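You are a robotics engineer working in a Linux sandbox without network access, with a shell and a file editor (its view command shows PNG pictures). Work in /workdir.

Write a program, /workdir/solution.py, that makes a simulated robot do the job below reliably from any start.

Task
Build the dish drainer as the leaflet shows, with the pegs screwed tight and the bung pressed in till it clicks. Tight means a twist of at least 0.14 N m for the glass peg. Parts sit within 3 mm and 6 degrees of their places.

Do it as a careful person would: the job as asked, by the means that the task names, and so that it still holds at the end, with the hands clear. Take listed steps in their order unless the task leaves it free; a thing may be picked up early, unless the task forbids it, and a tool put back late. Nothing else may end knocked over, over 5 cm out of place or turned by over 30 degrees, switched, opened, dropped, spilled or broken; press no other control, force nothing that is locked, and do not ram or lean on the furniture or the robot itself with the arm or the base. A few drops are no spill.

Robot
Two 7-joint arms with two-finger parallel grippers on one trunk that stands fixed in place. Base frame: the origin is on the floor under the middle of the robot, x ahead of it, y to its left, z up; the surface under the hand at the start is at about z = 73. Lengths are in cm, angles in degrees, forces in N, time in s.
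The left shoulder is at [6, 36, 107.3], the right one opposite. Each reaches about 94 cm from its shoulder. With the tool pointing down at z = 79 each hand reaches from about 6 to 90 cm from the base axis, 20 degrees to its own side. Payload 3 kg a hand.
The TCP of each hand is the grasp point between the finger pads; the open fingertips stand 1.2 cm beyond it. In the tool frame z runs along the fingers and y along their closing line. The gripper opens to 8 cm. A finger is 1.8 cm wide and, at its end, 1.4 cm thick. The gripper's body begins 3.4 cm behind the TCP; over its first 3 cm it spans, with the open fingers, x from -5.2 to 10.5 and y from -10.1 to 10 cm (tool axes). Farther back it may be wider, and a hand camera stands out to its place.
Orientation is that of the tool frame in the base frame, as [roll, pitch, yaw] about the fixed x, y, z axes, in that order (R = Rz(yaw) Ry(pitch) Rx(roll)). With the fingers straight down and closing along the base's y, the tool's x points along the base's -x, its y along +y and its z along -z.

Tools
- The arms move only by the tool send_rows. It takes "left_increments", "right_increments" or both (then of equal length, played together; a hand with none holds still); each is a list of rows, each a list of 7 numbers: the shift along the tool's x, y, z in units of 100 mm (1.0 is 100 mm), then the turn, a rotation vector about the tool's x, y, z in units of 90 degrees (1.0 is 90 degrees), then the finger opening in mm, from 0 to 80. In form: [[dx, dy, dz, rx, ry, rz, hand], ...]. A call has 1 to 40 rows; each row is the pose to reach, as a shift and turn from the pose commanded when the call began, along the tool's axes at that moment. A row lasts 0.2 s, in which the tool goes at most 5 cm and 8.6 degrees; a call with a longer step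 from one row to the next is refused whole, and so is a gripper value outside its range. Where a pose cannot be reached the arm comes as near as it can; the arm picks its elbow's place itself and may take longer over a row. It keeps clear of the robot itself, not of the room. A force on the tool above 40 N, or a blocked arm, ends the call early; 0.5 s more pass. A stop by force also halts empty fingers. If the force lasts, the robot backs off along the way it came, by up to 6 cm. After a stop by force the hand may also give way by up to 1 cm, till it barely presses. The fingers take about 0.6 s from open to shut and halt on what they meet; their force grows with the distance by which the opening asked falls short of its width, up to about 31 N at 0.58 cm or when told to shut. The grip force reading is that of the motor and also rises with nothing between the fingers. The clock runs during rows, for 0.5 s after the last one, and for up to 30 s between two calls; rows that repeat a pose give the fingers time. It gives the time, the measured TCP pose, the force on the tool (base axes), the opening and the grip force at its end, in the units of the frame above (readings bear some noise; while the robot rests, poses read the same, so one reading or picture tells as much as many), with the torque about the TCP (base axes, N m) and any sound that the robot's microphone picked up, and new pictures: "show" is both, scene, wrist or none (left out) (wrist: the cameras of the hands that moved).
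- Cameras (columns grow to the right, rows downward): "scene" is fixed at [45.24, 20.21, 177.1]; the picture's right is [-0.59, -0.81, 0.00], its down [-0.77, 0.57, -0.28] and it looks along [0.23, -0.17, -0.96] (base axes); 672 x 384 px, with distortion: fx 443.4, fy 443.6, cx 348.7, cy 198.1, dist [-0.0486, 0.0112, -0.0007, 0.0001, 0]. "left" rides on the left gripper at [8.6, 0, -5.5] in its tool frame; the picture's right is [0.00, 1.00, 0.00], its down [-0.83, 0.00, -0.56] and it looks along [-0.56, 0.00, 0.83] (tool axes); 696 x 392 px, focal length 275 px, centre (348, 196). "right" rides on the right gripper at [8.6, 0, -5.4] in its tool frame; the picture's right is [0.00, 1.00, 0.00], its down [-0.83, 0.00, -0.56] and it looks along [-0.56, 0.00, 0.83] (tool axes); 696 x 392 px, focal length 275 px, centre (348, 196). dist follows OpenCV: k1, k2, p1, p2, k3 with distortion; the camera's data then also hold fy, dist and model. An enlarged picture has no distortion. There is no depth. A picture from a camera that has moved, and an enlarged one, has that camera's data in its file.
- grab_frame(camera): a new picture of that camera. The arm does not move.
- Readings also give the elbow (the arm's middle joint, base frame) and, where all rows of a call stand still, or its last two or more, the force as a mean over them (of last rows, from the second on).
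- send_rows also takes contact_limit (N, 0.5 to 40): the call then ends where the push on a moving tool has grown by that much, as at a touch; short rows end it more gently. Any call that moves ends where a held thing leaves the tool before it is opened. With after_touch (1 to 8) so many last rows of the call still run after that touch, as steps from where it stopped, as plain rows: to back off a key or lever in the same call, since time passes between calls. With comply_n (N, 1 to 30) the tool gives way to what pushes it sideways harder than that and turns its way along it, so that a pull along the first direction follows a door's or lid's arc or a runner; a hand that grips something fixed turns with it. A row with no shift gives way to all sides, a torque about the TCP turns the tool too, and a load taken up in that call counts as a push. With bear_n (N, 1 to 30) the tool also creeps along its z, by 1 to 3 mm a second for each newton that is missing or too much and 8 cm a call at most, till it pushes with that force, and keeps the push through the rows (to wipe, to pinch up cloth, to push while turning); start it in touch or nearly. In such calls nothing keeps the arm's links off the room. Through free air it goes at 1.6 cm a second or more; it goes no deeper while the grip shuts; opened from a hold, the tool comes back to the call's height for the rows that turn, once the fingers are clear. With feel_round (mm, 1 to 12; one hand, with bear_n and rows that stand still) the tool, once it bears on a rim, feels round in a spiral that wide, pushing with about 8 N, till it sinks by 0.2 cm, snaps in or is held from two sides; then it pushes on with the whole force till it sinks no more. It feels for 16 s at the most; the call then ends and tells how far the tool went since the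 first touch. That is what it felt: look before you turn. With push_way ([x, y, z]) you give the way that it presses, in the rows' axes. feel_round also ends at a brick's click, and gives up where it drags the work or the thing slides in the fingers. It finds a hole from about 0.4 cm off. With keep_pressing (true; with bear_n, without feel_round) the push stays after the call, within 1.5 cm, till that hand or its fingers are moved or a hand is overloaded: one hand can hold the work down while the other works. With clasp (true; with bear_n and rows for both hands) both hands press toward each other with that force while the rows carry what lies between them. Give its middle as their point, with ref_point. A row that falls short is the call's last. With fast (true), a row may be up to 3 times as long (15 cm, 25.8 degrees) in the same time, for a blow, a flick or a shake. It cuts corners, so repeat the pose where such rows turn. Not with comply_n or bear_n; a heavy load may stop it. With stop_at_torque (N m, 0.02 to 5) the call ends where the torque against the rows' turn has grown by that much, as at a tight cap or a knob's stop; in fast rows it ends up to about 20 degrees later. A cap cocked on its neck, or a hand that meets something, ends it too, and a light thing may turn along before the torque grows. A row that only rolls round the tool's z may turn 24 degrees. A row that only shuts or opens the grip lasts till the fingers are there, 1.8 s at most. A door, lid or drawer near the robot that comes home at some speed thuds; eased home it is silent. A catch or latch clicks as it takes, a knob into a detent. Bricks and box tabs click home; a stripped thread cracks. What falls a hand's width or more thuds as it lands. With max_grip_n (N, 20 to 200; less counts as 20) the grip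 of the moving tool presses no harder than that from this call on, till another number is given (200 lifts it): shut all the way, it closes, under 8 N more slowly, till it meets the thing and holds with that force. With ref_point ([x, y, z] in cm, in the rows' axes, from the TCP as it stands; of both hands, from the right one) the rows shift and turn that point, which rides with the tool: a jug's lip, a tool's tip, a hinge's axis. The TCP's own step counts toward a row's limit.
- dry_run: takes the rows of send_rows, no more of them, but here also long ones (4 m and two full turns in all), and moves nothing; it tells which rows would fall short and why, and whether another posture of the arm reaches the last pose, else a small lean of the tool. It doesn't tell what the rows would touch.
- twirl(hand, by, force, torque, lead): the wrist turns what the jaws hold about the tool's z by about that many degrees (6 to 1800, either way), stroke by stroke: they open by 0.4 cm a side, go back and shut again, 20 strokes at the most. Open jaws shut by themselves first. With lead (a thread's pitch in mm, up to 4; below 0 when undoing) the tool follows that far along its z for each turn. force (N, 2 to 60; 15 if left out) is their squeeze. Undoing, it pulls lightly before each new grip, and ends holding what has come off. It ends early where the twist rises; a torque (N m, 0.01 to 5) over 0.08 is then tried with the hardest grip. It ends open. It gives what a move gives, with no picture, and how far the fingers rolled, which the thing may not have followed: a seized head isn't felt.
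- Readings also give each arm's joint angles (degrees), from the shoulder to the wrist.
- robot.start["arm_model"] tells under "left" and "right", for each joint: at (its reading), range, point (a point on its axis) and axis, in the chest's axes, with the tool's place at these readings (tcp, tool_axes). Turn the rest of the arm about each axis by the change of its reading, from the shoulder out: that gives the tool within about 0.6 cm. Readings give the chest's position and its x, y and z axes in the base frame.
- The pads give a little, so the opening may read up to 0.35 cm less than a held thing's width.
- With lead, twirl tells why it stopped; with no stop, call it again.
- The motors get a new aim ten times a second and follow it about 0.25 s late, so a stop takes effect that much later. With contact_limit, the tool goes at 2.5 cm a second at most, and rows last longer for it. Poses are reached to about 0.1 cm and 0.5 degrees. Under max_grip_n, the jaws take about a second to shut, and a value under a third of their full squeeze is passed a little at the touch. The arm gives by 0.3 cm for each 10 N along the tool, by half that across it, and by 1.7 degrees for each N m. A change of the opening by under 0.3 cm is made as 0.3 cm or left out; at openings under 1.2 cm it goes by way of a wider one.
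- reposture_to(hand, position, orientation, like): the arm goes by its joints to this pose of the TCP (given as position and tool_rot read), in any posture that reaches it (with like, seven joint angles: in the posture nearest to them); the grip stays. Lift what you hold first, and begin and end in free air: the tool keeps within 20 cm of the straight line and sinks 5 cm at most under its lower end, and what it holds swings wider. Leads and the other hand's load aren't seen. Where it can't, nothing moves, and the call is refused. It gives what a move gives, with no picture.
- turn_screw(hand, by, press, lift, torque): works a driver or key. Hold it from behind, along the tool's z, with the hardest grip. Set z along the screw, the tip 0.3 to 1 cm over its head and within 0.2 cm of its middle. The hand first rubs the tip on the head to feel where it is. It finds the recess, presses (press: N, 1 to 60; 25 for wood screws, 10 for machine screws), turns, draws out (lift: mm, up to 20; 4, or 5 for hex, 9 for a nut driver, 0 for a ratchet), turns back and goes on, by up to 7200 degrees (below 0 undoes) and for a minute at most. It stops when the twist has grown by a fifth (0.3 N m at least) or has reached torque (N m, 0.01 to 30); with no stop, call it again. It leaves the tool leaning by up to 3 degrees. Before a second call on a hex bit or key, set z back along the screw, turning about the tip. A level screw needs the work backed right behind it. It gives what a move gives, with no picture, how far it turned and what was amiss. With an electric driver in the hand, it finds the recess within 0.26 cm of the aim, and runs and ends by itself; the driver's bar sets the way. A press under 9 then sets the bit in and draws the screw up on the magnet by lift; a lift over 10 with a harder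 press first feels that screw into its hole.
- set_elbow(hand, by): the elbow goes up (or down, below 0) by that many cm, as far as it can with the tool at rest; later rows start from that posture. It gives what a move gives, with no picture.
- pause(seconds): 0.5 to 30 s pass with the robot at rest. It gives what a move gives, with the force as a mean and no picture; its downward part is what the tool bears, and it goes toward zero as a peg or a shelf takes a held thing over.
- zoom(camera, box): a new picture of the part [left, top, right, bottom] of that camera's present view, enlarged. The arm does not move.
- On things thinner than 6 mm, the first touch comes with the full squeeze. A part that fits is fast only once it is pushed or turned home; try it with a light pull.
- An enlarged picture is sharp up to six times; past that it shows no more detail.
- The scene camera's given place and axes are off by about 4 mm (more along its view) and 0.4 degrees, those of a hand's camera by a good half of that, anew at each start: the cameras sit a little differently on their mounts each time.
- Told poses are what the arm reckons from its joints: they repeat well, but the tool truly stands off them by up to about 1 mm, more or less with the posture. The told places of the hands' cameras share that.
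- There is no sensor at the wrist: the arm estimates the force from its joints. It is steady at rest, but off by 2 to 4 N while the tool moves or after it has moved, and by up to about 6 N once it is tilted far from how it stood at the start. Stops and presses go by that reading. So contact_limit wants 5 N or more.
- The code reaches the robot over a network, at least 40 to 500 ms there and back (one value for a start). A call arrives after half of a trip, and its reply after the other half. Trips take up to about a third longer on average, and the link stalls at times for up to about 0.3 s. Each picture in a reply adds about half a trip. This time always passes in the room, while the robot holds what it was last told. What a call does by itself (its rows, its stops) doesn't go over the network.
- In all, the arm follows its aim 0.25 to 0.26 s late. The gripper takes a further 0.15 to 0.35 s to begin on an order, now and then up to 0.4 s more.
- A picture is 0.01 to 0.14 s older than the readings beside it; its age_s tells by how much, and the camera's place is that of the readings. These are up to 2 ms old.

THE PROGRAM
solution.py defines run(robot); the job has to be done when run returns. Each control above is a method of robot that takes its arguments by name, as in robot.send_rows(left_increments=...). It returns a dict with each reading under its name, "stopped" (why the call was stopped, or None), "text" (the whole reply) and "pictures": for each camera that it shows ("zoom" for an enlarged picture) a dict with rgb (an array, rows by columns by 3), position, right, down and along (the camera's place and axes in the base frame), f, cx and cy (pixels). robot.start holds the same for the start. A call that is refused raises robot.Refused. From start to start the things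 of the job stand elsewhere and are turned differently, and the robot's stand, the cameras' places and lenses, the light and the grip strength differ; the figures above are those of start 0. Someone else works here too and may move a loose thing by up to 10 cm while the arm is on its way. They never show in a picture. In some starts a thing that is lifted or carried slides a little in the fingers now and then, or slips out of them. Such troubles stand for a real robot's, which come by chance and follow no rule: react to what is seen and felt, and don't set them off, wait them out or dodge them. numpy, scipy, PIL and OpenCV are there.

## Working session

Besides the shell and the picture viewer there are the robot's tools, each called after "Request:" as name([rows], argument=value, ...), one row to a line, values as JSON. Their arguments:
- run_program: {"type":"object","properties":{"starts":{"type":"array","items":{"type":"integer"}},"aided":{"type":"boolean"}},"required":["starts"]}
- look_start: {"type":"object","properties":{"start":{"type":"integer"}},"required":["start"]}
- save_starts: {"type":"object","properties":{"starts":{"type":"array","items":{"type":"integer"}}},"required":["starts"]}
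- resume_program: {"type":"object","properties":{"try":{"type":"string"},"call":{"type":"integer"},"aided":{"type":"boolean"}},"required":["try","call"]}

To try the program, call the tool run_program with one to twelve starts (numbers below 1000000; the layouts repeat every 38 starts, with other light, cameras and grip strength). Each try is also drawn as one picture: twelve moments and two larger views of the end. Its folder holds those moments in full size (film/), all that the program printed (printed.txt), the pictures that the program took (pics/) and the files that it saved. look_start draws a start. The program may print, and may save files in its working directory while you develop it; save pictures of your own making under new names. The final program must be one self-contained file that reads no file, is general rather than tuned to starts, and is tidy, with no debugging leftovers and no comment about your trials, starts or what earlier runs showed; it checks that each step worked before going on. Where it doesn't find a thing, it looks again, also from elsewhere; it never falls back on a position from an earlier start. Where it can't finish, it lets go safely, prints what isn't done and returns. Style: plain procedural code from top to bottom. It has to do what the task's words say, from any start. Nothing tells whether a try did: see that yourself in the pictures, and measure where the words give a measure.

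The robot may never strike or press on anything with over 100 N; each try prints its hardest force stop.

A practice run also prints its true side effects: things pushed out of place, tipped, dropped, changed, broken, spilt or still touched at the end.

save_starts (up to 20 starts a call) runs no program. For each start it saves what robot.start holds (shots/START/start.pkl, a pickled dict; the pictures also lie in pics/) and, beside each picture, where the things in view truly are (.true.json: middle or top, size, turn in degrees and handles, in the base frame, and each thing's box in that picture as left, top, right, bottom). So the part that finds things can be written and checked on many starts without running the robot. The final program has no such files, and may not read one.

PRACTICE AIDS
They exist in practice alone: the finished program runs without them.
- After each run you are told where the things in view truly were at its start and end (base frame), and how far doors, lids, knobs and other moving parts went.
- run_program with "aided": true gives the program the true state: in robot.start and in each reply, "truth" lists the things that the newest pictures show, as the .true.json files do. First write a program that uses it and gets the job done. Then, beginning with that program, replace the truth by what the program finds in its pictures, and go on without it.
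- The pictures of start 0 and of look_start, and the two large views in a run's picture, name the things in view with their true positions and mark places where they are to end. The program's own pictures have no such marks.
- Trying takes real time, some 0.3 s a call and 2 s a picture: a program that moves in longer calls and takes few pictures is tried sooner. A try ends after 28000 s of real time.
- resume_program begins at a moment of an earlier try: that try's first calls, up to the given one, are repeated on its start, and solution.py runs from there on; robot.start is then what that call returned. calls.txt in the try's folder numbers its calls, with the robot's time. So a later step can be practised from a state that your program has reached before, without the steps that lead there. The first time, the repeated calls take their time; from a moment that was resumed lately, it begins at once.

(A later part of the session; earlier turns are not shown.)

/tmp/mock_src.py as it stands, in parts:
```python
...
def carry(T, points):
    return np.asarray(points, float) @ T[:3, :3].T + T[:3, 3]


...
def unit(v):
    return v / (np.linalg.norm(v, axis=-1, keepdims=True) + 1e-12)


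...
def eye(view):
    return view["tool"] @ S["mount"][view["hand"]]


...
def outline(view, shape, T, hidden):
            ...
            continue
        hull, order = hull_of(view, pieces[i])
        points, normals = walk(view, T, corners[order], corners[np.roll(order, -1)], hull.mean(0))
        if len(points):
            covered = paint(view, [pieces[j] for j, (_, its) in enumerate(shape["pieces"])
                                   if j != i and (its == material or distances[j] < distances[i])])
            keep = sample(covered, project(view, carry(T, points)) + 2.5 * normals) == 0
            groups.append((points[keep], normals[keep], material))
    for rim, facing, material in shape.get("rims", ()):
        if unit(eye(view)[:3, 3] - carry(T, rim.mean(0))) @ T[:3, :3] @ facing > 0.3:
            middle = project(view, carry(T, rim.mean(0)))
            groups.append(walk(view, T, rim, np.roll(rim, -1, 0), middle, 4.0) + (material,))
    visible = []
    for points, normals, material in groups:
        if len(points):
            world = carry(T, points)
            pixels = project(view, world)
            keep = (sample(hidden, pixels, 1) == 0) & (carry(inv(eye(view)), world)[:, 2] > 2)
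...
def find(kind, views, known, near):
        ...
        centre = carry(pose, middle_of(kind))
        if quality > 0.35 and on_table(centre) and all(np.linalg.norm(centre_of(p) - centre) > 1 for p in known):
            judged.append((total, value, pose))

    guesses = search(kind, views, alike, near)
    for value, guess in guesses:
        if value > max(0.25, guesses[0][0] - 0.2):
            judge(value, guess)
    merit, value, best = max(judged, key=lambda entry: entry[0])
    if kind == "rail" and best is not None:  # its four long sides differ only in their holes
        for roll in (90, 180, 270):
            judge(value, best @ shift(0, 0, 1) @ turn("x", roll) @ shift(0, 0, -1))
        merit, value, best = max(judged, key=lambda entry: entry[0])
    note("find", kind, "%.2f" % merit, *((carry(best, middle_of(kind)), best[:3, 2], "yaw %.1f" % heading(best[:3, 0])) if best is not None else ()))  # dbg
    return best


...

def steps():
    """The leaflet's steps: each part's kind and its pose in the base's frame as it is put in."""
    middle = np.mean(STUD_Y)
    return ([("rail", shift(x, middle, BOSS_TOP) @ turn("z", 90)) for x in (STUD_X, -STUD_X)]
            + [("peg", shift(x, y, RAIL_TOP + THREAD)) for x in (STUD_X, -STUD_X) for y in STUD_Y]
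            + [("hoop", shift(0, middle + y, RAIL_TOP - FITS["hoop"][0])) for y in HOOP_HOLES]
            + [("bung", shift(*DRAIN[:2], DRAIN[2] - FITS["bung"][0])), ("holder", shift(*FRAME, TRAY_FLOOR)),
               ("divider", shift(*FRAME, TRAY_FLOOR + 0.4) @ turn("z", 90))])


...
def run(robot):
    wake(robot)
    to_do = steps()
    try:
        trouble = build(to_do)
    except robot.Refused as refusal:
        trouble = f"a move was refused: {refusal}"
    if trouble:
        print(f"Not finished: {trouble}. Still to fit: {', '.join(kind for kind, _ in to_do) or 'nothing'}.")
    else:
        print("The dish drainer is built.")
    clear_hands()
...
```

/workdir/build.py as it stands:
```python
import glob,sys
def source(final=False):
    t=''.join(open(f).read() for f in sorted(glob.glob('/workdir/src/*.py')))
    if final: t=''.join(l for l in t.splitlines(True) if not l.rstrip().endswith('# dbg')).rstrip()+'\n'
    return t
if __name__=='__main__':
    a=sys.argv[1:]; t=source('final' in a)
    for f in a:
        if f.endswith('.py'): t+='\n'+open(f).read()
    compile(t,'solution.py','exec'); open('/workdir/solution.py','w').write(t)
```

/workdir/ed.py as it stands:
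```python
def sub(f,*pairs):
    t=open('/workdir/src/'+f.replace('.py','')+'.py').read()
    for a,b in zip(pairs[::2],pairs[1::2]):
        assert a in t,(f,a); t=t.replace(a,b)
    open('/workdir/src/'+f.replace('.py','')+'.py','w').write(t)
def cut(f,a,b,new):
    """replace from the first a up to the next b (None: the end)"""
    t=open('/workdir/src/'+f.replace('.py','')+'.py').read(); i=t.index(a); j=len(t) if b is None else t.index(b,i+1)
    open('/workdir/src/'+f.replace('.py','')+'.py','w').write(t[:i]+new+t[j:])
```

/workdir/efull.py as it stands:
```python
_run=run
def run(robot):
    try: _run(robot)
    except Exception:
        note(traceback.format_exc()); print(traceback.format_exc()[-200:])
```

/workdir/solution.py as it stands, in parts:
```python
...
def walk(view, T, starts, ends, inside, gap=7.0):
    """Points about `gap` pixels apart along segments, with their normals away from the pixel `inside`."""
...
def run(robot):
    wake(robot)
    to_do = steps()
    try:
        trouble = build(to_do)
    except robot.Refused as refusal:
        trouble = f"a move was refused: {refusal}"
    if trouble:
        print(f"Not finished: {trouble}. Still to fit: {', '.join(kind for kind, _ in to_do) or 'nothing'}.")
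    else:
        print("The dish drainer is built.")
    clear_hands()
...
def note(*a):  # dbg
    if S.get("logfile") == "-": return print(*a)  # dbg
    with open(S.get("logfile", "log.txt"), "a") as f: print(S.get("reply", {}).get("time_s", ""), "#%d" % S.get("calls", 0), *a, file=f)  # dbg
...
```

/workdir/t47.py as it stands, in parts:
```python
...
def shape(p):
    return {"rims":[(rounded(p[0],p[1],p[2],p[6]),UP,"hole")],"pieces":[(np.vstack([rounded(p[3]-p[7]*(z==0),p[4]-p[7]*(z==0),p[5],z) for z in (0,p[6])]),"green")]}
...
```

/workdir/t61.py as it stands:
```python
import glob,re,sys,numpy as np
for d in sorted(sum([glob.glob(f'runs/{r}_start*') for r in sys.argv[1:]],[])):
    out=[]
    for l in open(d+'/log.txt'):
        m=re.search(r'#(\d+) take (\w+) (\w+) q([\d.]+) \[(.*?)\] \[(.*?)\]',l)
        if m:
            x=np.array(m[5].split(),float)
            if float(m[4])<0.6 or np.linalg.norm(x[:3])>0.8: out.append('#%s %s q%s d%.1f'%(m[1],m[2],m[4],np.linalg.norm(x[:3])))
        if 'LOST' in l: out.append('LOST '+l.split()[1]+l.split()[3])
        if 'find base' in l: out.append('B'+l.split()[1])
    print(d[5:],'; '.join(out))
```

```bash
cd /workdir && python3 - <<'E'
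from ed import *
sub('80_run','''    except robot.Refused as refusal:
        trouble = f"a move was refused: {refusal}"
''','''    except Exception as error:  # be it a refused call or anything else, the hands have to let go safely
        note(traceback.format_exc())  # dbg
        trouble = repr(error)
''')
t=open('build.py').read()
t=t.replace('''.rstrip()+'\\n'
''','''.rstrip()+'\\n'
    if final:
        import re
        t=re.sub(r'\\n+(# -{20,})',r'\\n\\n\\n\\1',t)
''')
open('build.py','w').write(t)
open('lint.py','w').write('''
import ast,builtins,symtable,re
src=open('/workdir/solution.py').read(); tree=ast.parse(src); top=symtable.symtable(src,'s','exec')
defined={s.get_name() for s in top.get_symbols() if s.is_assigned() or s.is_imported() or s.is_namespace()}
used=set()
def go(t):
    for s in t.get_symbols():
        if s.is_referenced() and (s.is_global() or t is top):
            used.add(s.get_name())
            if s.get_name() not in defined and not hasattr(builtins,s.get_name()): print('UNDEFINED',s.get_name(),t.get_name())
    for c in t.get_children(): go(c)
go(top)
print('unused globals',sorted(defined-used))
for f in ast.walk(tree):
    if isinstance(f,ast.FunctionDef):
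        st={n.id for n in ast.walk(f) if isinstance(n,ast.Name) and isinstance(n.ctx,ast.Store)}|{a.arg for a in f.args.args}
        ld={n.id for n in ast.walk(f) if isinstance(n,ast.Name) and isinstance(n.ctx,ast.Load)}
        if st-ld-{'_'}: print('unused in',f.name,st-ld-{'_'})
        sh=st&defined
        if sh: print('shadows in',f.name,sh)
for i,l in enumerate(src.split('\\n'),1):
    if len(l)>120 or l!=l.rstrip(): print('line',i,len(l))
print('4+ blank lines',len(re.findall(r'\\n{4,}',src)),'| words',re.findall(r'(?i)dbg|debug|trial|open\\(|pickle|truth|start \\d|run\\d',src))
keys=re.findall(r'S\\["(\\w+)"\\]',src); print(sorted(set(keys)))
''')
E
python3 build.py final && python3 lint.py && wc solution.py && grep -n "#" solution.py | grep -v "# ----" | cut -c1-170
```

```text
unused globals ['run']
shadows in shift {'y', 'z', 'x'}
shadows in nudge {'x'}
shadows in circle {'z', 'radius'}
shadows in lathe {'z', 'radius'}
shadows in rounded {'x', 'y', 'z', 'radius'}
shadows in walls {'y', 'top', 'x'}
shadows in hoop_pieces {'z', 'x'}
shadows in rail_holes {'top', 'x'}
shadows in resting {'y', 'x'}
shadows in make_view {'width'}
shadows in on_level {'z'}
shadows in finger_pieces {'width'}
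shadows in walk {'k'}
shadows in outline {'facing'}
shadows in find_edges {'steps'}
shadows in solve {'x'}
shadows in fit {'x'}
shadows in posture {'roll', 'z'}
shadows in off_wall {'y'}
shadows in strain {'cost', 'roll'}
shadows in line {'x'}
shadows in send {'opening', 'x'}
shadows in move {'opening'}
shadows in grip {'opening'}
shadows in sweep {'opening'}
shadows in skin {'box'}
shadows in hand_points {'z', 'opening'}
shadows in room {'k'}
shadows in travel {'opening'}
shadows in bring_in {'opening'}
shadows in snap {'box'}
shadows in find_base {'x'}
shadows in calibrate {'k', 'x'}
shadows in poses_of {'x'}
shadows in on_table {'y', 'z', 'x'}
shadows in varied {'x'}
shadows in search {'x'}
shadows in twins_of {'k'}
shadows in hollow_seen {'z'}
unused in find {'merit'}
shadows in find {'roll'}
shadows in locate {'y', 'x'}
shadows in meets_body {'y', 'z', 'x'}
shadows in grips_of {'width', 'x', 'cost', 'z', 'closing', 'opening'}
shadows in access {'opening'}
shadows in lay_bys {'y', 'x'}
shadows in route {'cost', 'k'}
shadows in back_off {'opening'}
shadows in take {'width', 'opening'}
shadows in check_grip {'roll'}
shadows in drag {'cost', 'top'}
shadows in hang_up {'y'}
shadows in in_the_way {'y', 'x'}
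shadows in fetch {'k'}
shadows in wiggle {'k', 'radius', 'x'}
shadows in press_home {'top'}
shadows in draw_nearer {'y', 'top'}
shadows in steps {'y', 'x'}
shadows in posed {'x'}
shadows in errors {'x'}
shadows in base_in {'x', 'k'}
shadows in errors {'k', 'x'}
shadows in out_of_reach {'y', 'top'}
shadows in slab {'z'}
shadows in at {'y', 'z', 'x'}
shadows in merit {'x'}
shadows in improve {'x', 'steps'}
4+ blank lines 0 | words []
['base', 'board', 'bung', 'clicks', 'focal', 'grips', 'held', 'holder', 'hoop', 'mapped', 'mount', 'opening', 'parts', 'reply', 'robot', 'shoulder', 'told_mount', 'white']
 1900 11849 89368 solution.py
14:S = {}  # the robot, its last readings and what is known of the things on the table
70:DOWN = turn("y", 180)  # the tool pointing down, its camera on the robot's side
96:# A part's frame has z up as it is fitted, and its origin in the middle of its underside. The base's frame
97:# has x toward the leaflet and y toward the hoops; its origin lies on the parts board. The board's frame is
98:# where the base stood at first.
132:    # the pins on which the pegs stand
134:    # the leaflet, which leans back, and the wall
153:# rests: the turns from upright in which the part stays put; twins: how many turns about z look alike
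175:# places on a finger's pad, as x and z in the tool's frame; with TIP the fingertips go down till they touch
179:# Where a part may be gripped: the point between the pads, the closing line, the part's width there, the fingers'
180:# opening, their widest slant about the closing line, the places on the pad that may serve, and the grip's cost.
181:X, Y, Z = turn("z", 90), np.eye(4), turn("x", 90)  # closing lines, as the turns that bring the part's y onto them
228:# hue of each material against white, as log red/green and log blue/green, and the spread of each
277:    if material == "green":  # it pales where it is brightly lit
289:        if material == "dark":  # a rod is darker than what lies on both sides of it, a shadow is not
388:            if material == "white":  # it shows against the board, not against the table
489:# where a hand waits: ahead of the robot, aside of the board's middle, above it
561:    for back in (0, 20.7):  # it keeps off the other hand's waiting place
643:HAND_BOXES = [  # body, clamp, camera (two), its stalk, flange; in the tool's frame
900:        if kind == "rail":  # or a pose that bridges two rails would seem as good
914:    if material == "pale":  # it shows against the board, not against the table or the base
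1104:        # views from different sides disagree a little about the place, so each is also fitted by itself
1119:    if kind == "rail" and best is not None:  # its four long sides differ only in their holes
1181:BACK = shift(0, 0, -3.0)  # the last stretch, along the fingers
1236:    rests = {"rail": KIT["rail"]["rests"][:1 if part["pose"][2, 2] > 0.7 else 4],  # to roll it, it is stood on end
1238:             "bung": [turn("y", tilt) for tilt in (0, 10, 90, 105)]}.get(kind, [])  # a tilted bung settles by itself
1244:    if kind == "divider" and abs(part["pose"][2, 2]) < 0.7:  # with its top over the board's edge it can be taken aslant
1269:    if goal is not None:  # a peg is turned by the wrist, a hoop is set in with its bar deep between the pads
1374:    if part["kind"] == "hoop":  # it comes to rest between the fingers before they open wide
1461:        S["reply"] = S["robot"].pause(seconds=30)  # till it has stopped swinging
1532:# how deep each part goes into its place, how far short of that it may seem to stay, and the push that ends it
1535:THREAD, PITCH = 0.4, 0.1  # a peg's travel on its stud, in all and in one turn
1536:TIGHT = 0.14  # in N m; more than this is asked of the wrist, whose twist is only an estimate
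1764:                if not follow_base(snap(hand), []):  # the twist may have shifted it
1832:    S["board"] = S["base"] = shift(70, 0, 74)  # the middle of the area that is searched
1894:    except Exception as error:  # be it a refused call or anything else, the hands have to let go safely
```

```bash
cd /workdir && python3 - <<'E'
from ed import *
sub('20_vision','''    for rim, facing, material in shape.get("rims", ()):
        if unit(eye(view)[:3, 3] - carry(T, rim.mean(0))) @ T[:3, :3] @ facing > 0.3:''','''    for rim, way, material in shape.get("rims", ()):
        if unit(eye(view)[:3, 3] - carry(T, rim.mean(0))) @ T[:3, :3] @ way > 0.3:''')
sub('45_find','''    merit, value, best = max(judged, key=lambda entry: entry[0])
    if kind == "rail"''','''    _, value, best = max(judged, key=lambda entry: entry[0])
    if kind == "rail"''','''        merit, value, best = max(judged, key=lambda entry: entry[0])
''','''        _, _, best = max(judged, key=lambda entry: entry[0])
''','"%.2f" % merit,','"%.2f" % max(e[0] for e in judged),')
sub('80_run','def steps():','def leaflet_steps():','to_do = steps()','to_do = leaflet_steps()')
E
python3 build.py final && python3 lint.py | grep -v shadows; for s in 3 8; do python3 mock.py $s efull.py 2>&1 | tail -2; done; FALL=1 python3 mock.py 3 efull.py 2>&1 | tail -2; python3 build.py efull.py
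```

```text
unused globals ['run']
4+ blank lines 0 | words []
['base', 'board', 'bung', 'clicks', 'focal', 'grips', 'held', 'holder', 'hoop', 'mapped', 'mount', 'opening', 'parts', 'reply', 'robot', 'shoulder', 'told_mount', 'white']
The dish drainer is built.
sim 656 s, calls 349, cpu 44 s strained rows: 0
The dish drainer is built.
sim 668 s, calls 344, cpu 76 s strained rows: 0
The dish drainer is built.
sim 767 s, calls 408, cpu 47 s strained rows: 1
```

Request:
run_program(starts=[191,196,197,200,201,203,206,207,208,209,210,211])

```text
start 191: the program ran to its end; ended at 1018 s after 325 calls; force stops 0; side effects: none; picture: runs/023_start191/film.png
truly, at the start (base frame, cm): beech rail middle [72.5, -22.7, 75.0], turned 0.0 degrees; beech rail middle [77.2, -28.3, 75.0], turned -2.0 degrees; plate hoop middle [79.5, 32.9, 78.8], turned -90.0 degrees; plate hoop middle [79.5, 29.7, 78.8], turned -90.0 degrees; plate hoop middle [79.5, 26.5, 78.8], turned -90.0 degrees; plate hoop middle [79.5, 23.3, 78.8], turned -90.0 degrees; plate hoop middle [79.5, 20.1, 78.8], turned -90.0 degrees; cutlery holder middle [64.0, 34.8, 78.5], turned 124.0 degrees; cutlery divider middle [64.2, 21.3, 79.2], turned -90.0 degrees; glass peg middle [61.0, -35.0, 78.3], turned 90.0 degrees; glass peg middle [66.8, -35.0, 78.3], turned 90.0 degrees; glass peg middle [72.6, -35.0, 78.3], turned 90.0 degrees; glass peg middle [78.4, -35.0, 78.3], turned 90.0 degrees; drain bung middle [88.5, -37.4, 74.2], turned 30.0 degrees; grey parts board middle [72.5, -1.5, 74.8], turned -90.0 degrees; drainer base middle [71.5, -1.5, 76.2], turned -90.0 degrees
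truly, at the end (base frame, cm): beech rail middle [77.0, 2.1, 76.6], turned 90.0 degrees; beech rail middle [66.1, 2.0, 76.6], turned 90.0 degrees; plate hoop middle [71.6, -4.3, 80.6], turned -90.0 degrees; plate hoop middle [71.6, -1.1, 80.6], turned -90.0 degrees; plate hoop middle [71.5, 2.1, 80.6], turned -90.0 degrees; plate hoop middle [71.5, 5.3, 80.6], turned -90.0 degrees; plate hoop middle [71.6, 8.5, 80.6], turned -90.0 degrees; cutlery holder middle [74.4, -13.5, 79.1], turned 91.0 degrees; cutlery divider middle [74.3, -13.4, 80.2], turned -89.0 degrees; glass peg middle [77.0, 12.4, 81.9], turned 137.0 degrees; glass peg middle [66.1, -8.3, 81.9], turned 93.0 degrees; glass peg middle [66.0, 12.3, 81.9], turned 108.0 degrees; glass peg middle [77.1, -8.2, 81.9], turned 101.0 degrees; drain bung middle [65.9, -13.7, 75.9], turned 175.0 degrees
The dish drainer is built.

start 196: the program ran to its end; ended at 1055 s after 364 calls; force stops 0; side effects: none; picture: runs/023_start196/film.png
truly, at the start (base frame, cm): beech rail middle [67.5, -17.7, 75.0], turned 0.0 degrees; beech rail middle [67.5, -23.5, 75.0], turned 0.0 degrees; plate hoop middle [74.5, 37.9, 78.8], turned -90.0 degrees; plate hoop middle [74.5, 34.7, 78.8], turned -90.0 degrees; plate hoop middle [74.5, 31.5, 78.8], turned -90.0 degrees; plate hoop middle [74.5, 28.3, 78.8], turned -90.0 degrees; plate hoop middle [74.5, 25.1, 78.8], turned -90.0 degrees; cutlery holder middle [55.1, 36.3, 78.5], turned 63.0 degrees; cutlery divider middle [59.2, 26.3, 79.2], turned -90.0 degrees; glass peg middle [56.0, -30.0, 78.3], turned 90.0 degrees; glass peg middle [61.8, -30.0, 78.3], turned 90.0 degrees; glass peg middle [67.6, -30.0, 78.3], turned 90.0 degrees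; glass peg middle [73.4, -30.0, 78.3], turned 90.0 degrees; drain bung middle [84.4, -22.6, 74.2], turned -94.0 degrees; drainer base middle [66.5, 3.5, 76.2], turned -90.0 degrees; grey parts board middle [67.5, 3.5, 74.8], turned -90.0 degrees
truly, at the end (base frame, cm): beech rail middle [71.7, 7.3, 76.6], turned 89.0 degrees; beech rail middle [60.7, 7.4, 76.6], turned 89.0 degrees; plate hoop middle [66.1, 4.2, 80.6], turned -90.0 degrees; plate hoop middle [66.1, 1.0, 80.6], turned -91.0 degrees; plate hoop middle [66.2, 7.3, 80.6], turned -91.0 degrees; plate hoop middle [66.3, 13.8, 80.6], turned -90.0 degrees; plate hoop middle [66.2, 10.6, 80.6], turned -91.0 degrees; cutlery holder middle [68.8, -8.2, 79.1], turned 89.0 degrees; cutlery divider middle [68.7, -8.2, 80.2], turned -91.0 degrees; glass peg middle [60.8, 17.7, 81.9], turned -5.0 degrees; glass peg middle [60.6, -2.9, 81.9], turned 90.0 degrees; glass peg middle [71.8, 17.6, 81.9], turned 127.0 degrees; glass peg middle [71.6, -3.0, 81.9], turned 102.0 degrees; drain bung middle [60.3, -8.3, 75.9], turned 91.0 degrees
The dish drainer is built.

start 197: the program ran to its end; ended at 1034 s after 346 calls; force stops 0; side effects: none; picture: runs/023_start197/film.png
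truly, at the start (base frame, cm): beech rail middle [60.6, -16.8, 75.0], turned -179.0 degrees; beech rail middle [67.5, -23.5, 75.0], turned 0.0 degrees; plate hoop middle [74.5, 37.9, 78.8], turned -90.0 degrees; plate hoop middle [74.5, 34.7, 78.8], turned -90.0 degrees; plate hoop middle [74.5, 31.5, 78.8], turned -90.0 degrees; plate hoop middle [74.5, 28.3, 78.8], turned -90.0 degrees; plate hoop middle [74.5, 25.1, 78.8], turned -90.0 degrees; cutlery holder middle [56.7, 38.0, 78.5], turned 89.0 degrees; cutlery divider middle [59.2, 26.3, 79.2], turned -90.0 degrees; glass peg middle [56.0, -30.0, 78.3], turned 90.0 degrees; glass peg middle [61.8, -30.0, 78.3], turned 90.0 degrees; glass peg middle [67.6, -30.0, 78.3], turned 90.0 degrees; glass peg middle [73.4, -30.0, 78.3], turned 90.0 degrees; drain bung middle [82.1, -25.0, 75.1], turned 26.0 degrees; drainer base middle [66.5, 3.5, 76.2], turned -90.0 degrees; grey parts board middle [67.5, 3.5, 74.8], turned -90.0 degrees
truly, at the end (base frame, cm): beech rail middle [71.7, 7.2, 76.6], turned 89.0 degrees; beech rail middle [60.7, 7.3, 76.6], turned 89.0 degrees; plate hoop middle [66.1, 4.1, 80.6], turned -91.0 degrees; plate hoop middle [66.1, 0.9, 80.6], turned -91.0 degrees; plate hoop middle [66.2, 7.3, 80.6], turned -91.0 degrees; plate hoop middle [66.3, 10.4, 80.6], turned -91.0 degrees; plate hoop middle [66.3, 13.7, 80.6], turned -91.0 degrees; cutlery holder middle [68.7, -8.3, 79.1], turned 89.0 degrees; cutlery divider middle [68.8, -8.4, 80.2], turned -90.0 degrees; glass peg middle [71.8, 17.4, 81.9], turned 130.0 degrees; glass peg middle [60.8, 17.6, 81.9], turned 103.0 degrees; glass peg middle [71.6, -3.2, 81.9], turned 90.0 degrees; glass peg middle [60.6, -3.0, 81.9], turned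 107.0 degrees; drain bung middle [60.2, -8.4, 75.9], turned -47.0 degrees
The dish drainer is built.

start 200: the program ran to its end; ended at 1056 s after 303 calls; force stops 0; side effects: none; picture: runs/023_start200/film.png
truly, at the start (base frame, cm): beech rail middle [70.9, -23.2, 75.0], turned -177.0 degrees; beech rail middle [73.6, -29.2, 75.0], turned -173.0 degrees; plate hoop middle [74.5, 32.9, 78.8], turned -90.0 degrees; plate hoop middle [74.5, 29.7, 78.8], turned -90.0 degrees; plate hoop middle [74.5, 26.5, 78.8], turned -90.0 degrees; plate hoop middle [74.5, 23.3, 78.8], turned -90.0 degrees; plate hoop middle [74.5, 20.1, 78.8], turned -90.0 degrees; cutlery holder middle [55.4, 31.6, 78.5], turned -172.0 degrees; cutlery divider middle [59.2, 21.3, 79.2], turned -90.0 degrees; glass peg middle [56.0, -35.0, 78.3], turned 90.0 degrees; glass peg middle [61.8, -35.0, 78.3], turned 90.0 degrees; glass peg middle [67.6, -35.0, 78.3], turned 90.0 degrees; glass peg middle [73.4, -35.0, 78.3], turned 90.0 degrees; drain bung middle [79.3, -35.0, 75.2], turned 90.0 degrees; grey parts board middle [67.5, -1.5, 74.8], turned -90.0 degrees; drainer base middle [66.5, -1.5, 76.2], turned -90.0 degrees
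truly, at the end (base frame, cm): beech rail middle [71.5, 2.4, 76.6], turned -91.0 degrees; beech rail middle [60.4, 2.5, 76.6], turned -91.0 degrees; plate hoop middle [65.9, -3.9, 80.6], turned -90.0 degrees; plate hoop middle [65.9, -0.7, 80.6], turned -91.0 degrees; plate hoop middle [65.9, 2.4, 80.6], turned -91.0 degrees; plate hoop middle [66.0, 8.8, 80.6], turned -91.0 degrees; plate hoop middle [66.0, 5.6, 80.6], turned -91.0 degrees; cutlery holder middle [68.5, -13.1, 79.1], turned 90.0 degrees; cutlery divider middle [68.5, -13.0, 80.2], turned -90.0 degrees; glass peg middle [60.6, 12.8, 81.9], turned 108.0 degrees; glass peg middle [71.6, 12.7, 81.9], turned 124.0 degrees; glass peg middle [60.3, -7.8, 81.9], turned 111.0 degrees; glass peg middle [71.3, -7.9, 81.9], turned 110.0 degrees; drain bung middle [60.0, -13.2, 75.9], turned 31.0 degrees; small wooden board middle [63.5, 79.5, 77.1], turned -90.0 degrees
The dish drainer is built.

start 201: the program ran to its end; ended at 1185 s after 396 calls; force stops 0; side effects: none; picture: runs/023_start201/film.png
truly, at the start (base frame, cm): beech rail middle [72.5, -17.7, 75.0], turned 0.0 degrees; beech rail middle [72.5, -23.5, 75.0], turned 0.0 degrees; plate hoop middle [79.5, 37.9, 78.8], turned -90.0 degrees; plate hoop middle [79.5, 34.7, 78.8], turned -90.0 degrees; plate hoop middle [79.5, 31.5, 78.8], turned -90.0 degrees; plate hoop middle [79.5, 28.3, 78.8], turned -90.0 degrees; plate hoop middle [79.5, 25.1, 78.8], turned -90.0 degrees; cutlery holder middle [55.5, 37.7, 78.1], turned -178.0 degrees; cutlery divider middle [64.2, 26.3, 79.2], turned -90.0 degrees; glass peg middle [61.0, -30.0, 78.3], turned 90.0 degrees; glass peg middle [66.8, -30.0, 78.3], turned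 90.0 degrees; glass peg middle [72.6, -30.0, 78.3], turned 90.0 degrees; glass peg middle [78.4, -30.0, 78.3], turned 90.0 degrees; drain bung middle [55.0, -32.4, 74.2], turned -89.0 degrees; drainer base middle [71.5, 3.5, 76.2], turned -90.0 degrees; grey parts board middle [72.5, 3.5, 74.8], turned -90.0 degrees
truly, at the end (base frame, cm): beech rail middle [77.0, 6.6, 76.6], turned 90.0 degrees; beech rail middle [66.0, 6.7, 76.6], turned 90.0 degrees; plate hoop middle [71.5, 3.5, 80.6], turned -90.0 degrees; plate hoop middle [71.5, 0.3, 80.6], turned -90.0 degrees; plate hoop middle [71.5, 6.7, 80.6], turned -90.0 degrees; plate hoop middle [71.6, 13.1, 80.6], turned -90.0 degrees; plate hoop middle [71.6, 9.9, 80.6], turned -90.0 degrees; cutlery holder middle [74.3, -8.9, 79.1], turned -90.0 degrees; cutlery divider middle [74.4, -8.9, 80.2], turned 90.0 degrees; glass peg middle [77.1, 17.0, 81.9], turned 125.0 degrees; glass peg middle [66.1, 17.0, 81.9], turned 127.0 degrees; glass peg middle [77.0, -3.6, 81.9], turned 93.0 degrees; glass peg middle [66.0, -3.6, 81.9], turned 92.0 degrees; drain bung middle [65.7, -9.0, 76.0], turned -58.0 degrees
The dish drainer is built.

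start 203: the program ran to its end; ended at 1054 s after 381 calls; force stops 0; side effects: none; picture: runs/023_start203/film.png
truly, at the start (base frame, cm): beech rail middle [62.1, -18.3, 75.0], turned -175.0 degrees; beech rail middle [67.5, -23.5, 75.0], turned 0.0 degrees; plate hoop middle [74.5, 37.9, 78.8], turned -90.0 degrees; plate hoop middle [74.5, 34.7, 78.8], turned -90.0 degrees; plate hoop middle [74.5, 31.5, 78.8], turned -90.0 degrees; plate hoop middle [74.5, 28.3, 78.8], turned -90.0 degrees; plate hoop middle [74.5, 25.1, 78.8], turned -90.0 degrees; cutlery holder middle [54.7, 34.6, 78.5], turned 75.0 degrees; cutlery divider middle [59.2, 26.3, 79.2], turned -90.0 degrees; glass peg middle [56.0, -30.0, 78.3], turned 90.0 degrees; glass peg middle [61.8, -30.0, 78.3], turned 90.0 degrees; glass peg middle [67.6, -30.0, 78.3], turned 90.0 degrees; glass peg middle [73.4, -30.0, 78.3], turned 90.0 degrees; drain bung middle [81.6, -38.3, 74.1], turned 100.0 degrees; grey parts board middle [67.5, 3.5, 74.8], turned -90.0 degrees; drainer base middle [66.5, 3.5, 76.2], turned -90.0 degrees
truly, at the end (base frame, cm): beech rail middle [72.0, 7.1, 76.6], turned -90.0 degrees; beech rail middle [61.0, 7.1, 76.6], turned 90.0 degrees; plate hoop middle [66.4, 3.9, 80.6], turned -90.0 degrees; plate hoop middle [66.4, 0.8, 80.6], turned -90.0 degrees; plate hoop middle [66.4, 7.2, 80.6], turned -90.0 degrees; plate hoop middle [66.5, 10.4, 80.6], turned -90.0 degrees; plate hoop middle [66.4, 13.6, 80.6], turned -90.0 degrees; cutlery holder middle [69.3, -8.3, 79.1], turned -90.0 degrees; cutlery divider middle [69.3, -8.3, 80.2], turned -90.0 degrees; glass peg middle [71.9, 17.5, 81.9], turned 124.0 degrees; glass peg middle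 [60.9, 17.5, 81.9], turned 11.0 degrees; glass peg middle [61.0, -3.1, 81.9], turned 89.0 degrees; glass peg middle [72.0, -3.1, 81.9], turned -22.0 degrees; drain bung middle [60.7, -8.5, 75.9], turned 83.0 degrees
The dish drainer is built.

start 206: the program ran to its end; ended at 950 s after 313 calls; force stops 0; side effects: none; picture: runs/023_start206/film.png
truly, at the start (base frame, cm): beech rail middle [67.5, -27.7, 75.0], turned 0.0 degrees; beech rail middle [67.5, -33.5, 75.0], turned 0.0 degrees; plate hoop middle [74.5, 27.9, 78.8], turned -90.0 degrees; plate hoop middle [74.5, 24.7, 78.8], turned -90.0 degrees; plate hoop middle [74.5, 21.5, 78.8], turned -90.0 degrees; plate hoop middle [74.5, 18.3, 78.8], turned -90.0 degrees; plate hoop middle [74.5, 15.1, 78.8], turned -90.0 degrees; cutlery holder middle [63.1, 33.0, 78.3], turned 160.0 degrees; cutlery divider middle [59.2, 16.3, 79.2], turned -90.0 degrees; glass peg middle [56.0, -40.0, 78.3], turned 90.0 degrees; glass peg middle [61.8, -40.0, 78.3], turned 90.0 degrees; glass peg middle [67.6, -40.0, 78.3], turned 90.0 degrees; glass peg middle [73.4, -40.0, 78.3], turned 90.0 degrees; drain bung middle [78.3, -43.9, 75.1], turned -95.0 degrees; grey parts board middle [67.5, -6.5, 74.8], turned -90.0 degrees; drainer base middle [66.5, -6.5, 76.2], turned -90.0 degrees
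truly, at the end (base frame, cm): beech rail middle [72.2, -2.9, 76.6], turned 90.0 degrees; beech rail middle [61.1, -2.9, 76.6], turned 90.0 degrees; plate hoop middle [66.6, -9.3, 80.6], turned -90.0 degrees; plate hoop middle [66.6, -6.1, 80.6], turned -90.0 degrees; plate hoop middle [66.7, -2.9, 80.6], turned -90.0 degrees; plate hoop middle [66.6, 0.3, 80.6], turned -90.0 degrees; plate hoop middle [66.6, 3.5, 80.6], turned -90.0 degrees; cutlery holder middle [69.4, -18.3, 79.1], turned 90.0 degrees; cutlery divider middle [69.3, -18.3, 80.2], turned -90.0 degrees; glass peg middle [61.1, 7.4, 81.9], turned 123.0 degrees; glass peg middle [61.1, -13.2, 81.9], turned 98.0 degrees; glass peg middle [72.1, 7.4, 81.9], turned 104.0 degrees; glass peg middle [72.1, -13.2, 81.9], turned 91.0 degrees; drain bung middle [60.8, -18.6, 75.9], turned 168.0 degrees
The dish drainer is built.

start 207: the program ran to its end; ended at 1057 s after 383 calls; force stops 0; side effects: none; picture: runs/023_start207/film.png
truly, at the start (base frame, cm): beech rail middle [73.8, -22.9, 75.0], turned 0.0 degrees; beech rail middle [72.5, -28.5, 75.0], turned 0.0 degrees; plate hoop middle [79.5, 32.9, 78.8], turned -90.0 degrees; plate hoop middle [79.5, 29.7, 78.8], turned -90.0 degrees; plate hoop middle [79.5, 26.5, 78.8], turned -90.0 degrees; plate hoop middle [79.5, 23.3, 78.8], turned -90.0 degrees; plate hoop middle [79.5, 20.1, 78.8], turned -90.0 degrees; cutlery holder middle [61.9, 30.2, 78.5], turned -135.0 degrees; cutlery divider middle [64.2, 21.3, 79.2], turned -90.0 degrees; glass peg middle [61.0, -35.0, 78.3], turned 90.0 degrees; glass peg middle [66.8, -35.0, 78.3], turned 90.0 degrees; glass peg middle [72.6, -35.0, 78.3], turned 90.0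 degrees; glass peg middle [78.4, -35.0, 78.3], turned 90.0 degrees; drain bung middle [62.0, -43.4, 74.1], turned 56.0 degrees; bottle pump middle [60.1, 72.0, 79.6], turned 0.0 degrees; palm brush middle [68.0, 72.5, 77.4], turned 90.0 degrees
truly, at the end (base frame, cm): beech rail middle [77.0, 1.8, 76.6], turned 90.0 degrees; beech rail middle [66.0, 1.8, 76.6], turned 90.0 degrees; plate hoop middle [71.4, -4.6, 80.6], turned -90.0 degrees; plate hoop middle [71.5, -1.4, 80.6], turned -90.0 degrees; plate hoop middle [71.5, 1.8, 80.6], turned -90.0 degrees; plate hoop middle [71.4, 5.0, 80.6], turned -90.0 degrees; plate hoop middle [71.4, 8.2, 80.6], turned -90.0 degrees; cutlery holder middle [74.2, -13.7, 79.1], turned -90.0 degrees; cutlery divider middle [74.2, -13.6, 80.2], turned -90.0 degrees; glass peg middle [76.9, 12.1, 81.9], turned 142.0 degrees; glass peg middle [66.0, -8.5, 81.9], turned 112.0 degrees; glass peg middle [77.0, -8.5, 81.9], turned -10.0 degrees; glass peg middle [65.9, 12.1, 81.9], turned 107.0 degrees; drain bung middle [65.7, -13.9, 75.9], turned -116.0 degrees; bottle pump middle [60.1, 72.0, 79.6], turned 0.0 degrees; palm brush middle [68.0, 72.5, 77.4], turned 90.0 degrees
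The dish drainer is built.

start 208: the program ran to its end; ended at 1548 s after 594 calls; force stops 1, the hardest at 40 N; side effects: none; picture: runs/023_start208/film.png
truly, at the start (base frame, cm): beech rail middle [67.5, -27.7, 75.0], turned 0.0 degrees; beech rail middle [67.5, -33.5, 75.0], turned 0.0 degrees; plate hoop middle [74.5, 27.9, 78.8], turned -90.0 degrees; plate hoop middle [74.5, 24.7, 78.8], turned -90.0 degrees; plate hoop middle [74.5, 21.5, 78.8], turned -90.0 degrees; plate hoop middle [74.5, 18.3, 78.8], turned -90.0 degrees; plate hoop middle [74.5, 15.1, 78.8], turned -90.0 degrees; cutlery holder middle [55.3, 26.0, 78.5], turned -113.0 degrees; cutlery divider middle [59.2, 16.3, 79.2], turned -90.0 degrees; glass peg middle [56.0, -40.0, 78.3], turned 90.0 degrees; glass peg middle [61.8, -40.0, 78.3], turned 90.0 degrees; glass peg middle [67.6, -40.0, 78.3], turned 90.0 degrees; glass peg middle [73.4, -40.0, 78.3], turned 90.0 degrees; drain bung middle [74.6, -47.0, 74.2], turned 0.0 degrees; bottle pump middle [55.1, 67.0, 79.6], turned 0.0 degrees; palm brush middle [63.0, 67.5, 77.4], turned 90.0 degrees
truly, at the end (base frame, cm): beech rail middle [72.2, -4.0, 76.6], turned 91.0 degrees; beech rail middle [61.2, -4.2, 76.6], turned 91.0 degrees; plate hoop middle [66.8, -10.5, 80.6], turned -89.0 degrees; plate hoop middle [66.7, -7.3, 80.6], turned -89.0 degrees; plate hoop middle [66.7, -4.1, 80.6], turned -89.0 degrees; plate hoop middle [66.6, -0.9, 80.6], turned -89.0 degrees; plate hoop middle [66.6, 2.3, 80.6], turned -89.0 degrees; cutlery holder middle [69.8, -19.5, 79.1], turned -89.0 degrees; cutlery divider middle [69.8, -19.4, 80.2], turned -89.0 degrees; glass peg middle [61.0, 6.1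, 81.9], turned 117.0 degrees; glass peg middle [61.4, -14.5, 81.9], turned 111.0 degrees; glass peg middle [72.0, 6.3, 81.9], turned 119.0 degrees; glass peg middle [72.4, -14.3, 81.9], turned 97.0 degrees; drain bung middle [61.2, -19.9, 75.9], turned -164.0 degrees; bottle pump middle [55.1, 67.0, 79.6], turned 0.0 degrees; palm brush middle [63.0, 67.5, 77.4], turned 90.0 degrees
The dish drainer is built.

start 209: the program ran to its end; ended at 1307 s after 483 calls; force stops 0; side effects: none; picture: runs/023_start209/film.png
truly, at the start (base frame, cm): beech rail middle [77.5, -17.7, 75.0], turned 0.0 degrees; beech rail middle [77.5, -23.5, 75.0], turned 0.0 degrees; plate hoop middle [84.5, 37.9, 78.8], turned -90.0 degrees; plate hoop middle [84.5, 34.7, 78.8], turned -90.0 degrees; plate hoop middle [84.5, 31.5, 78.8], turned -90.0 degrees; plate hoop middle [84.5, 28.3, 78.8], turned -90.0 degrees; plate hoop middle [84.5, 25.1, 78.8], turned -90.0 degrees; cutlery holder middle [68.0, 40.0, 78.5], turned -85.0 degrees; cutlery divider middle [69.2, 26.3, 79.2], turned -90.0 degrees; glass peg middle [66.0, -30.0, 78.3], turned 90.0 degrees; glass peg middle [71.8, -30.0, 78.3], turned 90.0 degrees; glass peg middle [77.6, -30.0, 78.3], turned 90.0 degrees; glass peg middle [83.4, -30.0, 78.3], turned 90.0 degrees; drain bung middle [93.2, -37.0, 74.2], turned 17.0 degrees; grey parts board middle [77.5, 3.5, 74.8], turned -90.0 degrees; drainer base middle [76.5, 3.5, 76.2], turned -90.0 degrees
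truly, at the end (base frame, cm): beech rail middle [77.1, 7.0, 76.6], turned 90.0 degrees; beech rail middle [66.1, 7.1, 76.6], turned 89.0 degrees; plate hoop middle [71.5, 3.9, 80.6], turned -91.0 degrees; plate hoop middle [71.5, 0.7, 80.6], turned -91.0 degrees; plate hoop middle [71.6, 13.5, 80.6], turned -91.0 degrees; plate hoop middle [71.5, 10.3, 80.6], turned -90.0 degrees; plate hoop middle [71.5, 7.1, 80.6], turned -90.0 degrees; cutlery holder middle [74.4, -8.4, 79.1], turned 90.0 degrees; cutlery divider middle [74.4, -8.3, 80.2], turned 90.0 degrees; glass peg middle [66.2, 17.4, 81.9], turned 135.0 degrees; glass peg middle [66.0, -3.2, 81.9], turned 103.0 degrees; glass peg middle [77.0, -3.3, 81.9], turned 93.0 degrees; glass peg middle [77.2, 17.3, 81.9], turned 131.0 degrees; drain bung middle [65.7, -8.6, 75.9], turned -158.0 degrees; bottle pump middle [65.0, 77.0, 79.6], turned 0.0 degrees; palm brush middle [73.0, 77.5, 77.4], turned 90.0 degrees
The dish drainer is built.

start 210: the program ran to its end; ended at 994 s after 315 calls; force stops 0; side effects: none; picture: runs/023_start210/film.png
truly, at the start (base frame, cm): beech rail middle [67.5, -22.7, 75.0], turned 0.0 degrees; beech rail middle [69.0, -29.4, 75.0], turned 169.0 degrees; plate hoop middle [74.5, 32.9, 78.8], turned -90.0 degrees; plate hoop middle [74.5, 29.7, 78.8], turned -90.0 degrees; plate hoop middle [74.5, 26.5, 78.8], turned -90.0 degrees; plate hoop middle [74.5, 23.3, 78.8], turned -90.0 degrees; plate hoop middle [74.5, 20.1, 78.8], turned -90.0 degrees; cutlery holder middle [52.9, 31.9, 78.5], turned -157.0 degrees; cutlery divider middle [59.2, 21.3, 79.2], turned -90.0 degrees; glass peg middle [56.0, -35.0, 78.3], turned 90.0 degrees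; glass peg middle [61.8, -35.0, 78.3], turned 90.0 degrees; glass peg middle [67.6, -35.0, 78.3], turned 90.0 degrees; glass peg middle [73.4, -35.0, 78.3], turned 90.0 degrees; drain bung middle [57.8, -39.2, 75.1], turned 81.0 degrees; drainer base middle [66.5, -1.5, 76.2], turned -90.0 degrees; grey parts board middle [67.5, -1.5, 74.8], turned -90.0 degrees
truly, at the end (base frame, cm): beech rail middle [72.3, 2.1, 76.6], turned 89.0 degrees; beech rail middle [61.3, 2.4, 76.6], turned -91.0 degrees; plate hoop middle [66.6, -4.2, 80.6], turned -91.0 degrees; plate hoop middle [66.7, -0.9, 80.6], turned -91.0 degrees; plate hoop middle [66.7, 2.3, 80.6], turned -91.0 degrees; plate hoop middle [66.8, 5.4, 80.6], turned -91.0 degrees; plate hoop middle [66.9, 8.6, 80.6], turned -91.0 degrees; cutlery holder middle [69.3, -13.3, 79.1], turned 89.0 degrees; cutlery divider middle [69.2, -13.3, 80.2], turned -91.0 degrees; glass peg middle [72.4, 12.5, 81.9], turned 125.0 degrees; glass peg middle [61.4, 12.6, 81.9], turned 122.0 degrees; glass peg middle [72.1, -8.1, 81.9], turned 110.0 degrees; glass peg middle [61.1, -8.0, 81.9], turned -37.0 degrees; drain bung middle [60.7, -13.3, 75.9], turned 19.0 degrees; palm brush middle [63.0, 72.5, 77.4], turned 90.0 degrees
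The dish drainer is built.

start 211: the program ran to its end; ended at 1040 s after 394 calls; force stops 0; side effects: none; picture: runs/023_start211/film.png
truly, at the start (base frame, cm): beech rail middle [77.5, -12.7, 75.0], turned 0.0 degrees; beech rail middle [77.5, -18.5, 75.0], turned 0.0 degrees; plate hoop middle [84.5, 42.9, 78.8], turned -90.0 degrees; plate hoop middle [84.5, 39.7, 78.8], turned -90.0 degrees; plate hoop middle [84.5, 36.5, 78.8], turned -90.0 degrees; plate hoop middle [84.5, 33.3, 78.8], turned -90.0 degrees; plate hoop middle [84.5, 30.1, 78.8], turned -90.0 degrees; cutlery holder middle [69.7, 48.5, 78.2], turned 46.0 degrees; cutlery divider middle [69.2, 31.3, 79.2], turned -90.0 degrees; glass peg middle [66.0, -25.0, 78.3], turned 90.0 degrees; glass peg middle [71.8, -25.0, 78.3], turned 90.0 degrees; glass peg middle [77.6, -25.0, 78.3], turned 90.0 degrees; glass peg middle [83.4, -25.0, 78.3], turned 90.0 degrees; drain bung middle [88.8, -29.3, 75.1], turned -88.0 degrees; bottle pump middle [65.0, 82.0, 79.6], turned 0.0 degrees; palm brush middle [73.0, 82.5, 77.4], turned 90.0 degrees
truly, at the end (base frame, cm): beech rail middle [77.4, 12.2, 76.6], turned 90.0 degrees; beech rail middle [66.4, 12.2, 76.6], turned 90.0 degrees; plate hoop middle [71.9, 15.4, 80.6], turned -90.0 degrees; plate hoop middle [71.9, 18.6, 80.6], turned -90.0 degrees; plate hoop middle [71.9, 5.8, 80.6], turned -90.0 degrees; plate hoop middle [71.8, 9.0, 80.6], turned -90.0 degrees; plate hoop middle [71.8, 12.2, 80.6], turned -91.0 degrees; cutlery holder middle [74.5, -3.3, 79.1], turned -90.0 degrees; cutlery divider middle [74.5, -3.3, 80.2], turned -90.0 degrees; glass peg middle [77.4, 22.4, 81.9], turned 129.0 degrees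; glass peg middle [66.3, 1.9, 81.9], turned 87.0 degrees; glass peg middle [77.3, 1.8, 81.9], turned 93.0 degrees; glass peg middle [66.4, 22.5, 81.9], turned 118.0 degrees; drain bung middle [66.0, -3.5, 75.9], turned 25.0 degrees; bottle pump middle [65.0, 82.0, 79.6], turned 0.0 degrees; palm brush middle [73.0, 82.5, 77.4], turned 90.0 degrees
The dish drainer is built.
```

```bash
cd /workdir; for d in runs/023_*; do echo -n "$d: "; grep -E "twirl|insert peg" $d/log.txt | sed -E 's/^[0-9.]+ (#[0-9]+) insert peg short ([-0-9.]+).*/|| \1 sh\2/; s/^[0-9.]+ #[0-9]+ +([lr]) 0 \[ *([-0-9.]+) +([-0-9.]+) +([-0-9.]+) *\].*twirl/\1 z\4/; s/stopped: the twist at the wrist rose to the torque asked for/ROSE/; s/fingers rolled://; s/\| strokes: /s/; s/\.0 / /; s/ +/ /g' | tr '\n' ' ' | cut -c1-420; echo; done; python3 t61.py 023 | cut -c1-200
```

```text
runs/023_start191: || #84 sh-0.13 r z85.27 1000 s7 r z85.22 466 s5 | ROSE || #114 sh-0.10 l z85.31 1110 s7 l z85.28 312 s5 | ROSE || #131 sh-0.24 r z84.96 1030 s7 r z85.07 415 s5 | ROSE || #146 sh-0.22 r z85.11 1010 s7 r z84.91 440 s5 | ROSE 

runs/023_start196: || #101 sh-0.09 r z85.22 1020 s7 r z85.17 415 s5 | ROSE || #132 sh-0.09 l z85.17 1120 s7 l z85.15 323 s4 | ROSE || #150 sh-0.12 r z85.22 1030 s7 r z85.16 414 s6 | ROSE || #167 sh0.29 r z85.76 1010 s7 r z85.66 544 s6 | ROSE 

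runs/023_start197: || #102 sh-0.18 r z84.86 1020 s7 r z84.75 415 s5 | ROSE || #133 sh-0.17 l z85.33 1120 s7 l z85.2 302 s5 | ROSE || #151 sh-0.18 r z85.07 1030 s7 r z84.98 415 s5 | ROSE || #166 sh-0.19 r z85.03 1010 s7 r z84.85 441 s5 | ROSE 

runs/023_start200: || #84 sh-0.14 r z85.22 1030 s7 r z85.21 430 s5 | ROSE || #114 sh-0.09 l z85.2 1120 s7 l z85.2 323 s4 | ROSE || #134 sh-0.22 r z84.99 1030 s7 r z84.84 415 s5 | ROSE || #149 sh-0.12 r z85.25 1020 s7 r z85.12 415 s5 | ROSE 

runs/023_start201: || #115 sh-0.10 r z85.27 1010 s7 r z85.24 440 s5 | ROSE || #145 sh-0.17 l z85.19 1110 s7 l z85.16 323 s4 | ROSE || #163 sh-0.16 r z85.1 1020 s7 r z85.04 415 s5 | ROSE || #196 sh-0.15 l z85.21 1120 s7 l z85.19 312 s5 | ROSE 

runs/023_start203: || #104 sh0.26 r z85.65 1020 s7 r z85.54 544 s6 | ROSE || #135 sh-0.13 l z85.11 1120 s7 l z85.05 323 s4 | ROSE || #153 sh-0.13 r z85.32 1030 s7 r z85.26 429 s5 | ROSE || #168 sh0.28 r z85.55 1010 s7 r z85.39 587 s6 | ROSE 

runs/023_start206: || #99 sh-0.22 r z84.87 1020 s7 r z84.75 440 s5 | ROSE || #115 sh-0.22 r z85.04 1000 s7 r z84.87 441 s5 | ROSE || #130 sh-0.26 r z85.04 1030 s7 r z84.89 415 s6 | ROSE || #146 sh-0.28 r z84.83 1030 s7 r z84.72 415 s5 | ROSE 

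runs/023_start207: || #96 sh0.30 r z85.65 1000 s7 r z85.57 584 s6 | ROSE || #128 sh-0.09 l z85.36 1110 s7 l z85.23 312 s4 | ROSE || #145 sh-0.17 r z85.33 1030 s7 r z85.25 415 s5 | ROSE || #162 sh-0.26 r z85.13 1010 s7 r z85.06 439 s5 | ROSE 

runs/023_start208: || #119 sh-0.19 r z84.97 1020 s7 r z84.89 441 s5 | ROSE || #134 sh-0.21 r z84.91 1000 s7 r z84.9 441 s5 | ROSE || #149 sh-0.19 r z85.09 1040 s7 r z85.06 415 s5 | ROSE || #164 sh-0.19 r z84.98 1030 s7 r z84.89 416 s5 | ROSE 

runs/023_start209: || #122 sh-0.08 r z85.36 1010 s7 r z85.26 451 s5 | ROSE || #151 sh-0.15 l z85.08 1110 s7 l z85.04 323 s4 | ROSE || #170 sh-0.12 r z85.12 1020 s7 r z85.03 415 s5 | ROSE || #202 sh-0.14 l z85.28 1120 s7 l z85.21 311 s5 | ROSE 

runs/023_start210: || #100 sh-0.09 r z85.08 1030 s7 r z84.95 430 s5 | ROSE || #130 sh-0.04 l z85.19 1120 s7 l z85.22 323 s4 | ROSE || #148 sh0.26 r z85.33 1030 s7 r z85.2 544 s6 | ROSE || #163 sh-0.15 r z85.07 1020 s7 r z84.85 430 s5 | ROSE 

runs/023_start211: || #135 sh-0.12 l z85.53 1090 s7 l z85.35 364 s5 | ROSE || #167 sh-0.10 l z85.2 1100 s7 l z85.13 312 s4 | ROSE || #184 sh-0.18 r z85.04 1020 s7 r z84.95 440 s5 | ROSE || #217 sh-0.11 l z85.12 1120 s7 l z85.03 312 s5 | ROSE 

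023_start191 B#3; B#260
023_start196 B#3; B#309
023_start197 B#3; LOST #251hoop
023_start200 B#3
023_start201 B#3; B#343
023_start203 B#3
023_start206 B#3; #268 holder q0.57 d0.3
023_start207 B#3
023_start208 B#3; #74 rail q0.13 d0.6; B#300; #323 bung q0.53 d0.2; B#340; #364 bung q0.51 d0.2; B#378; #402 bung q0.58 d0.0; B#417; B#486
023_start209 B#3; B#47; B#102; B#360; B#415; B#417; B#419
023_start210 B#3
023_start211 B#3; B#57
```

```bash
cd /workdir && grep -n -E "STEP|LOST|force|drag|clear way|hang" runs/023_start208/log.txt | grep -v "contact=" | cut -c1-260 | head -50
```

```text
90:135.3 #57 STEP 0 rail
161:232.6 #108 STEP 1 rail
186:361.7 #124 STEP 2 peg
210:490.4 #139 STEP 3 peg
235:619.0 #154 STEP 4 peg
259:746.2 #169 STEP 5 peg
291:778.4 #188 STEP 6 hoop
322:806.1 #205 STEP 7 hoop
356:834.6 #224 STEP 8 hoop
389:860.9 #241 STEP 9 hoop
425:888.6 #260 STEP 10 hoop
512:1017.8 #321    l 11 [ 59.7  -12.02  87.45] y-116 t6 e [-0.95  7.59  2.24] [-1.5 -0.1 16.2] F [0.2 1.9 1.1] T [-0.17  0.08  0.01] w 3.61 q [ 40  44   4  82 -11  55 -67  27  18 124] fast=True stopped in row 10 (left hand): the force on the tool passed its li
770:1389.0 #502 STEP 11 bung
819:1443.2 #536 STEP 12 holder
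846:1472.9 #551 STEP 13 divider
```

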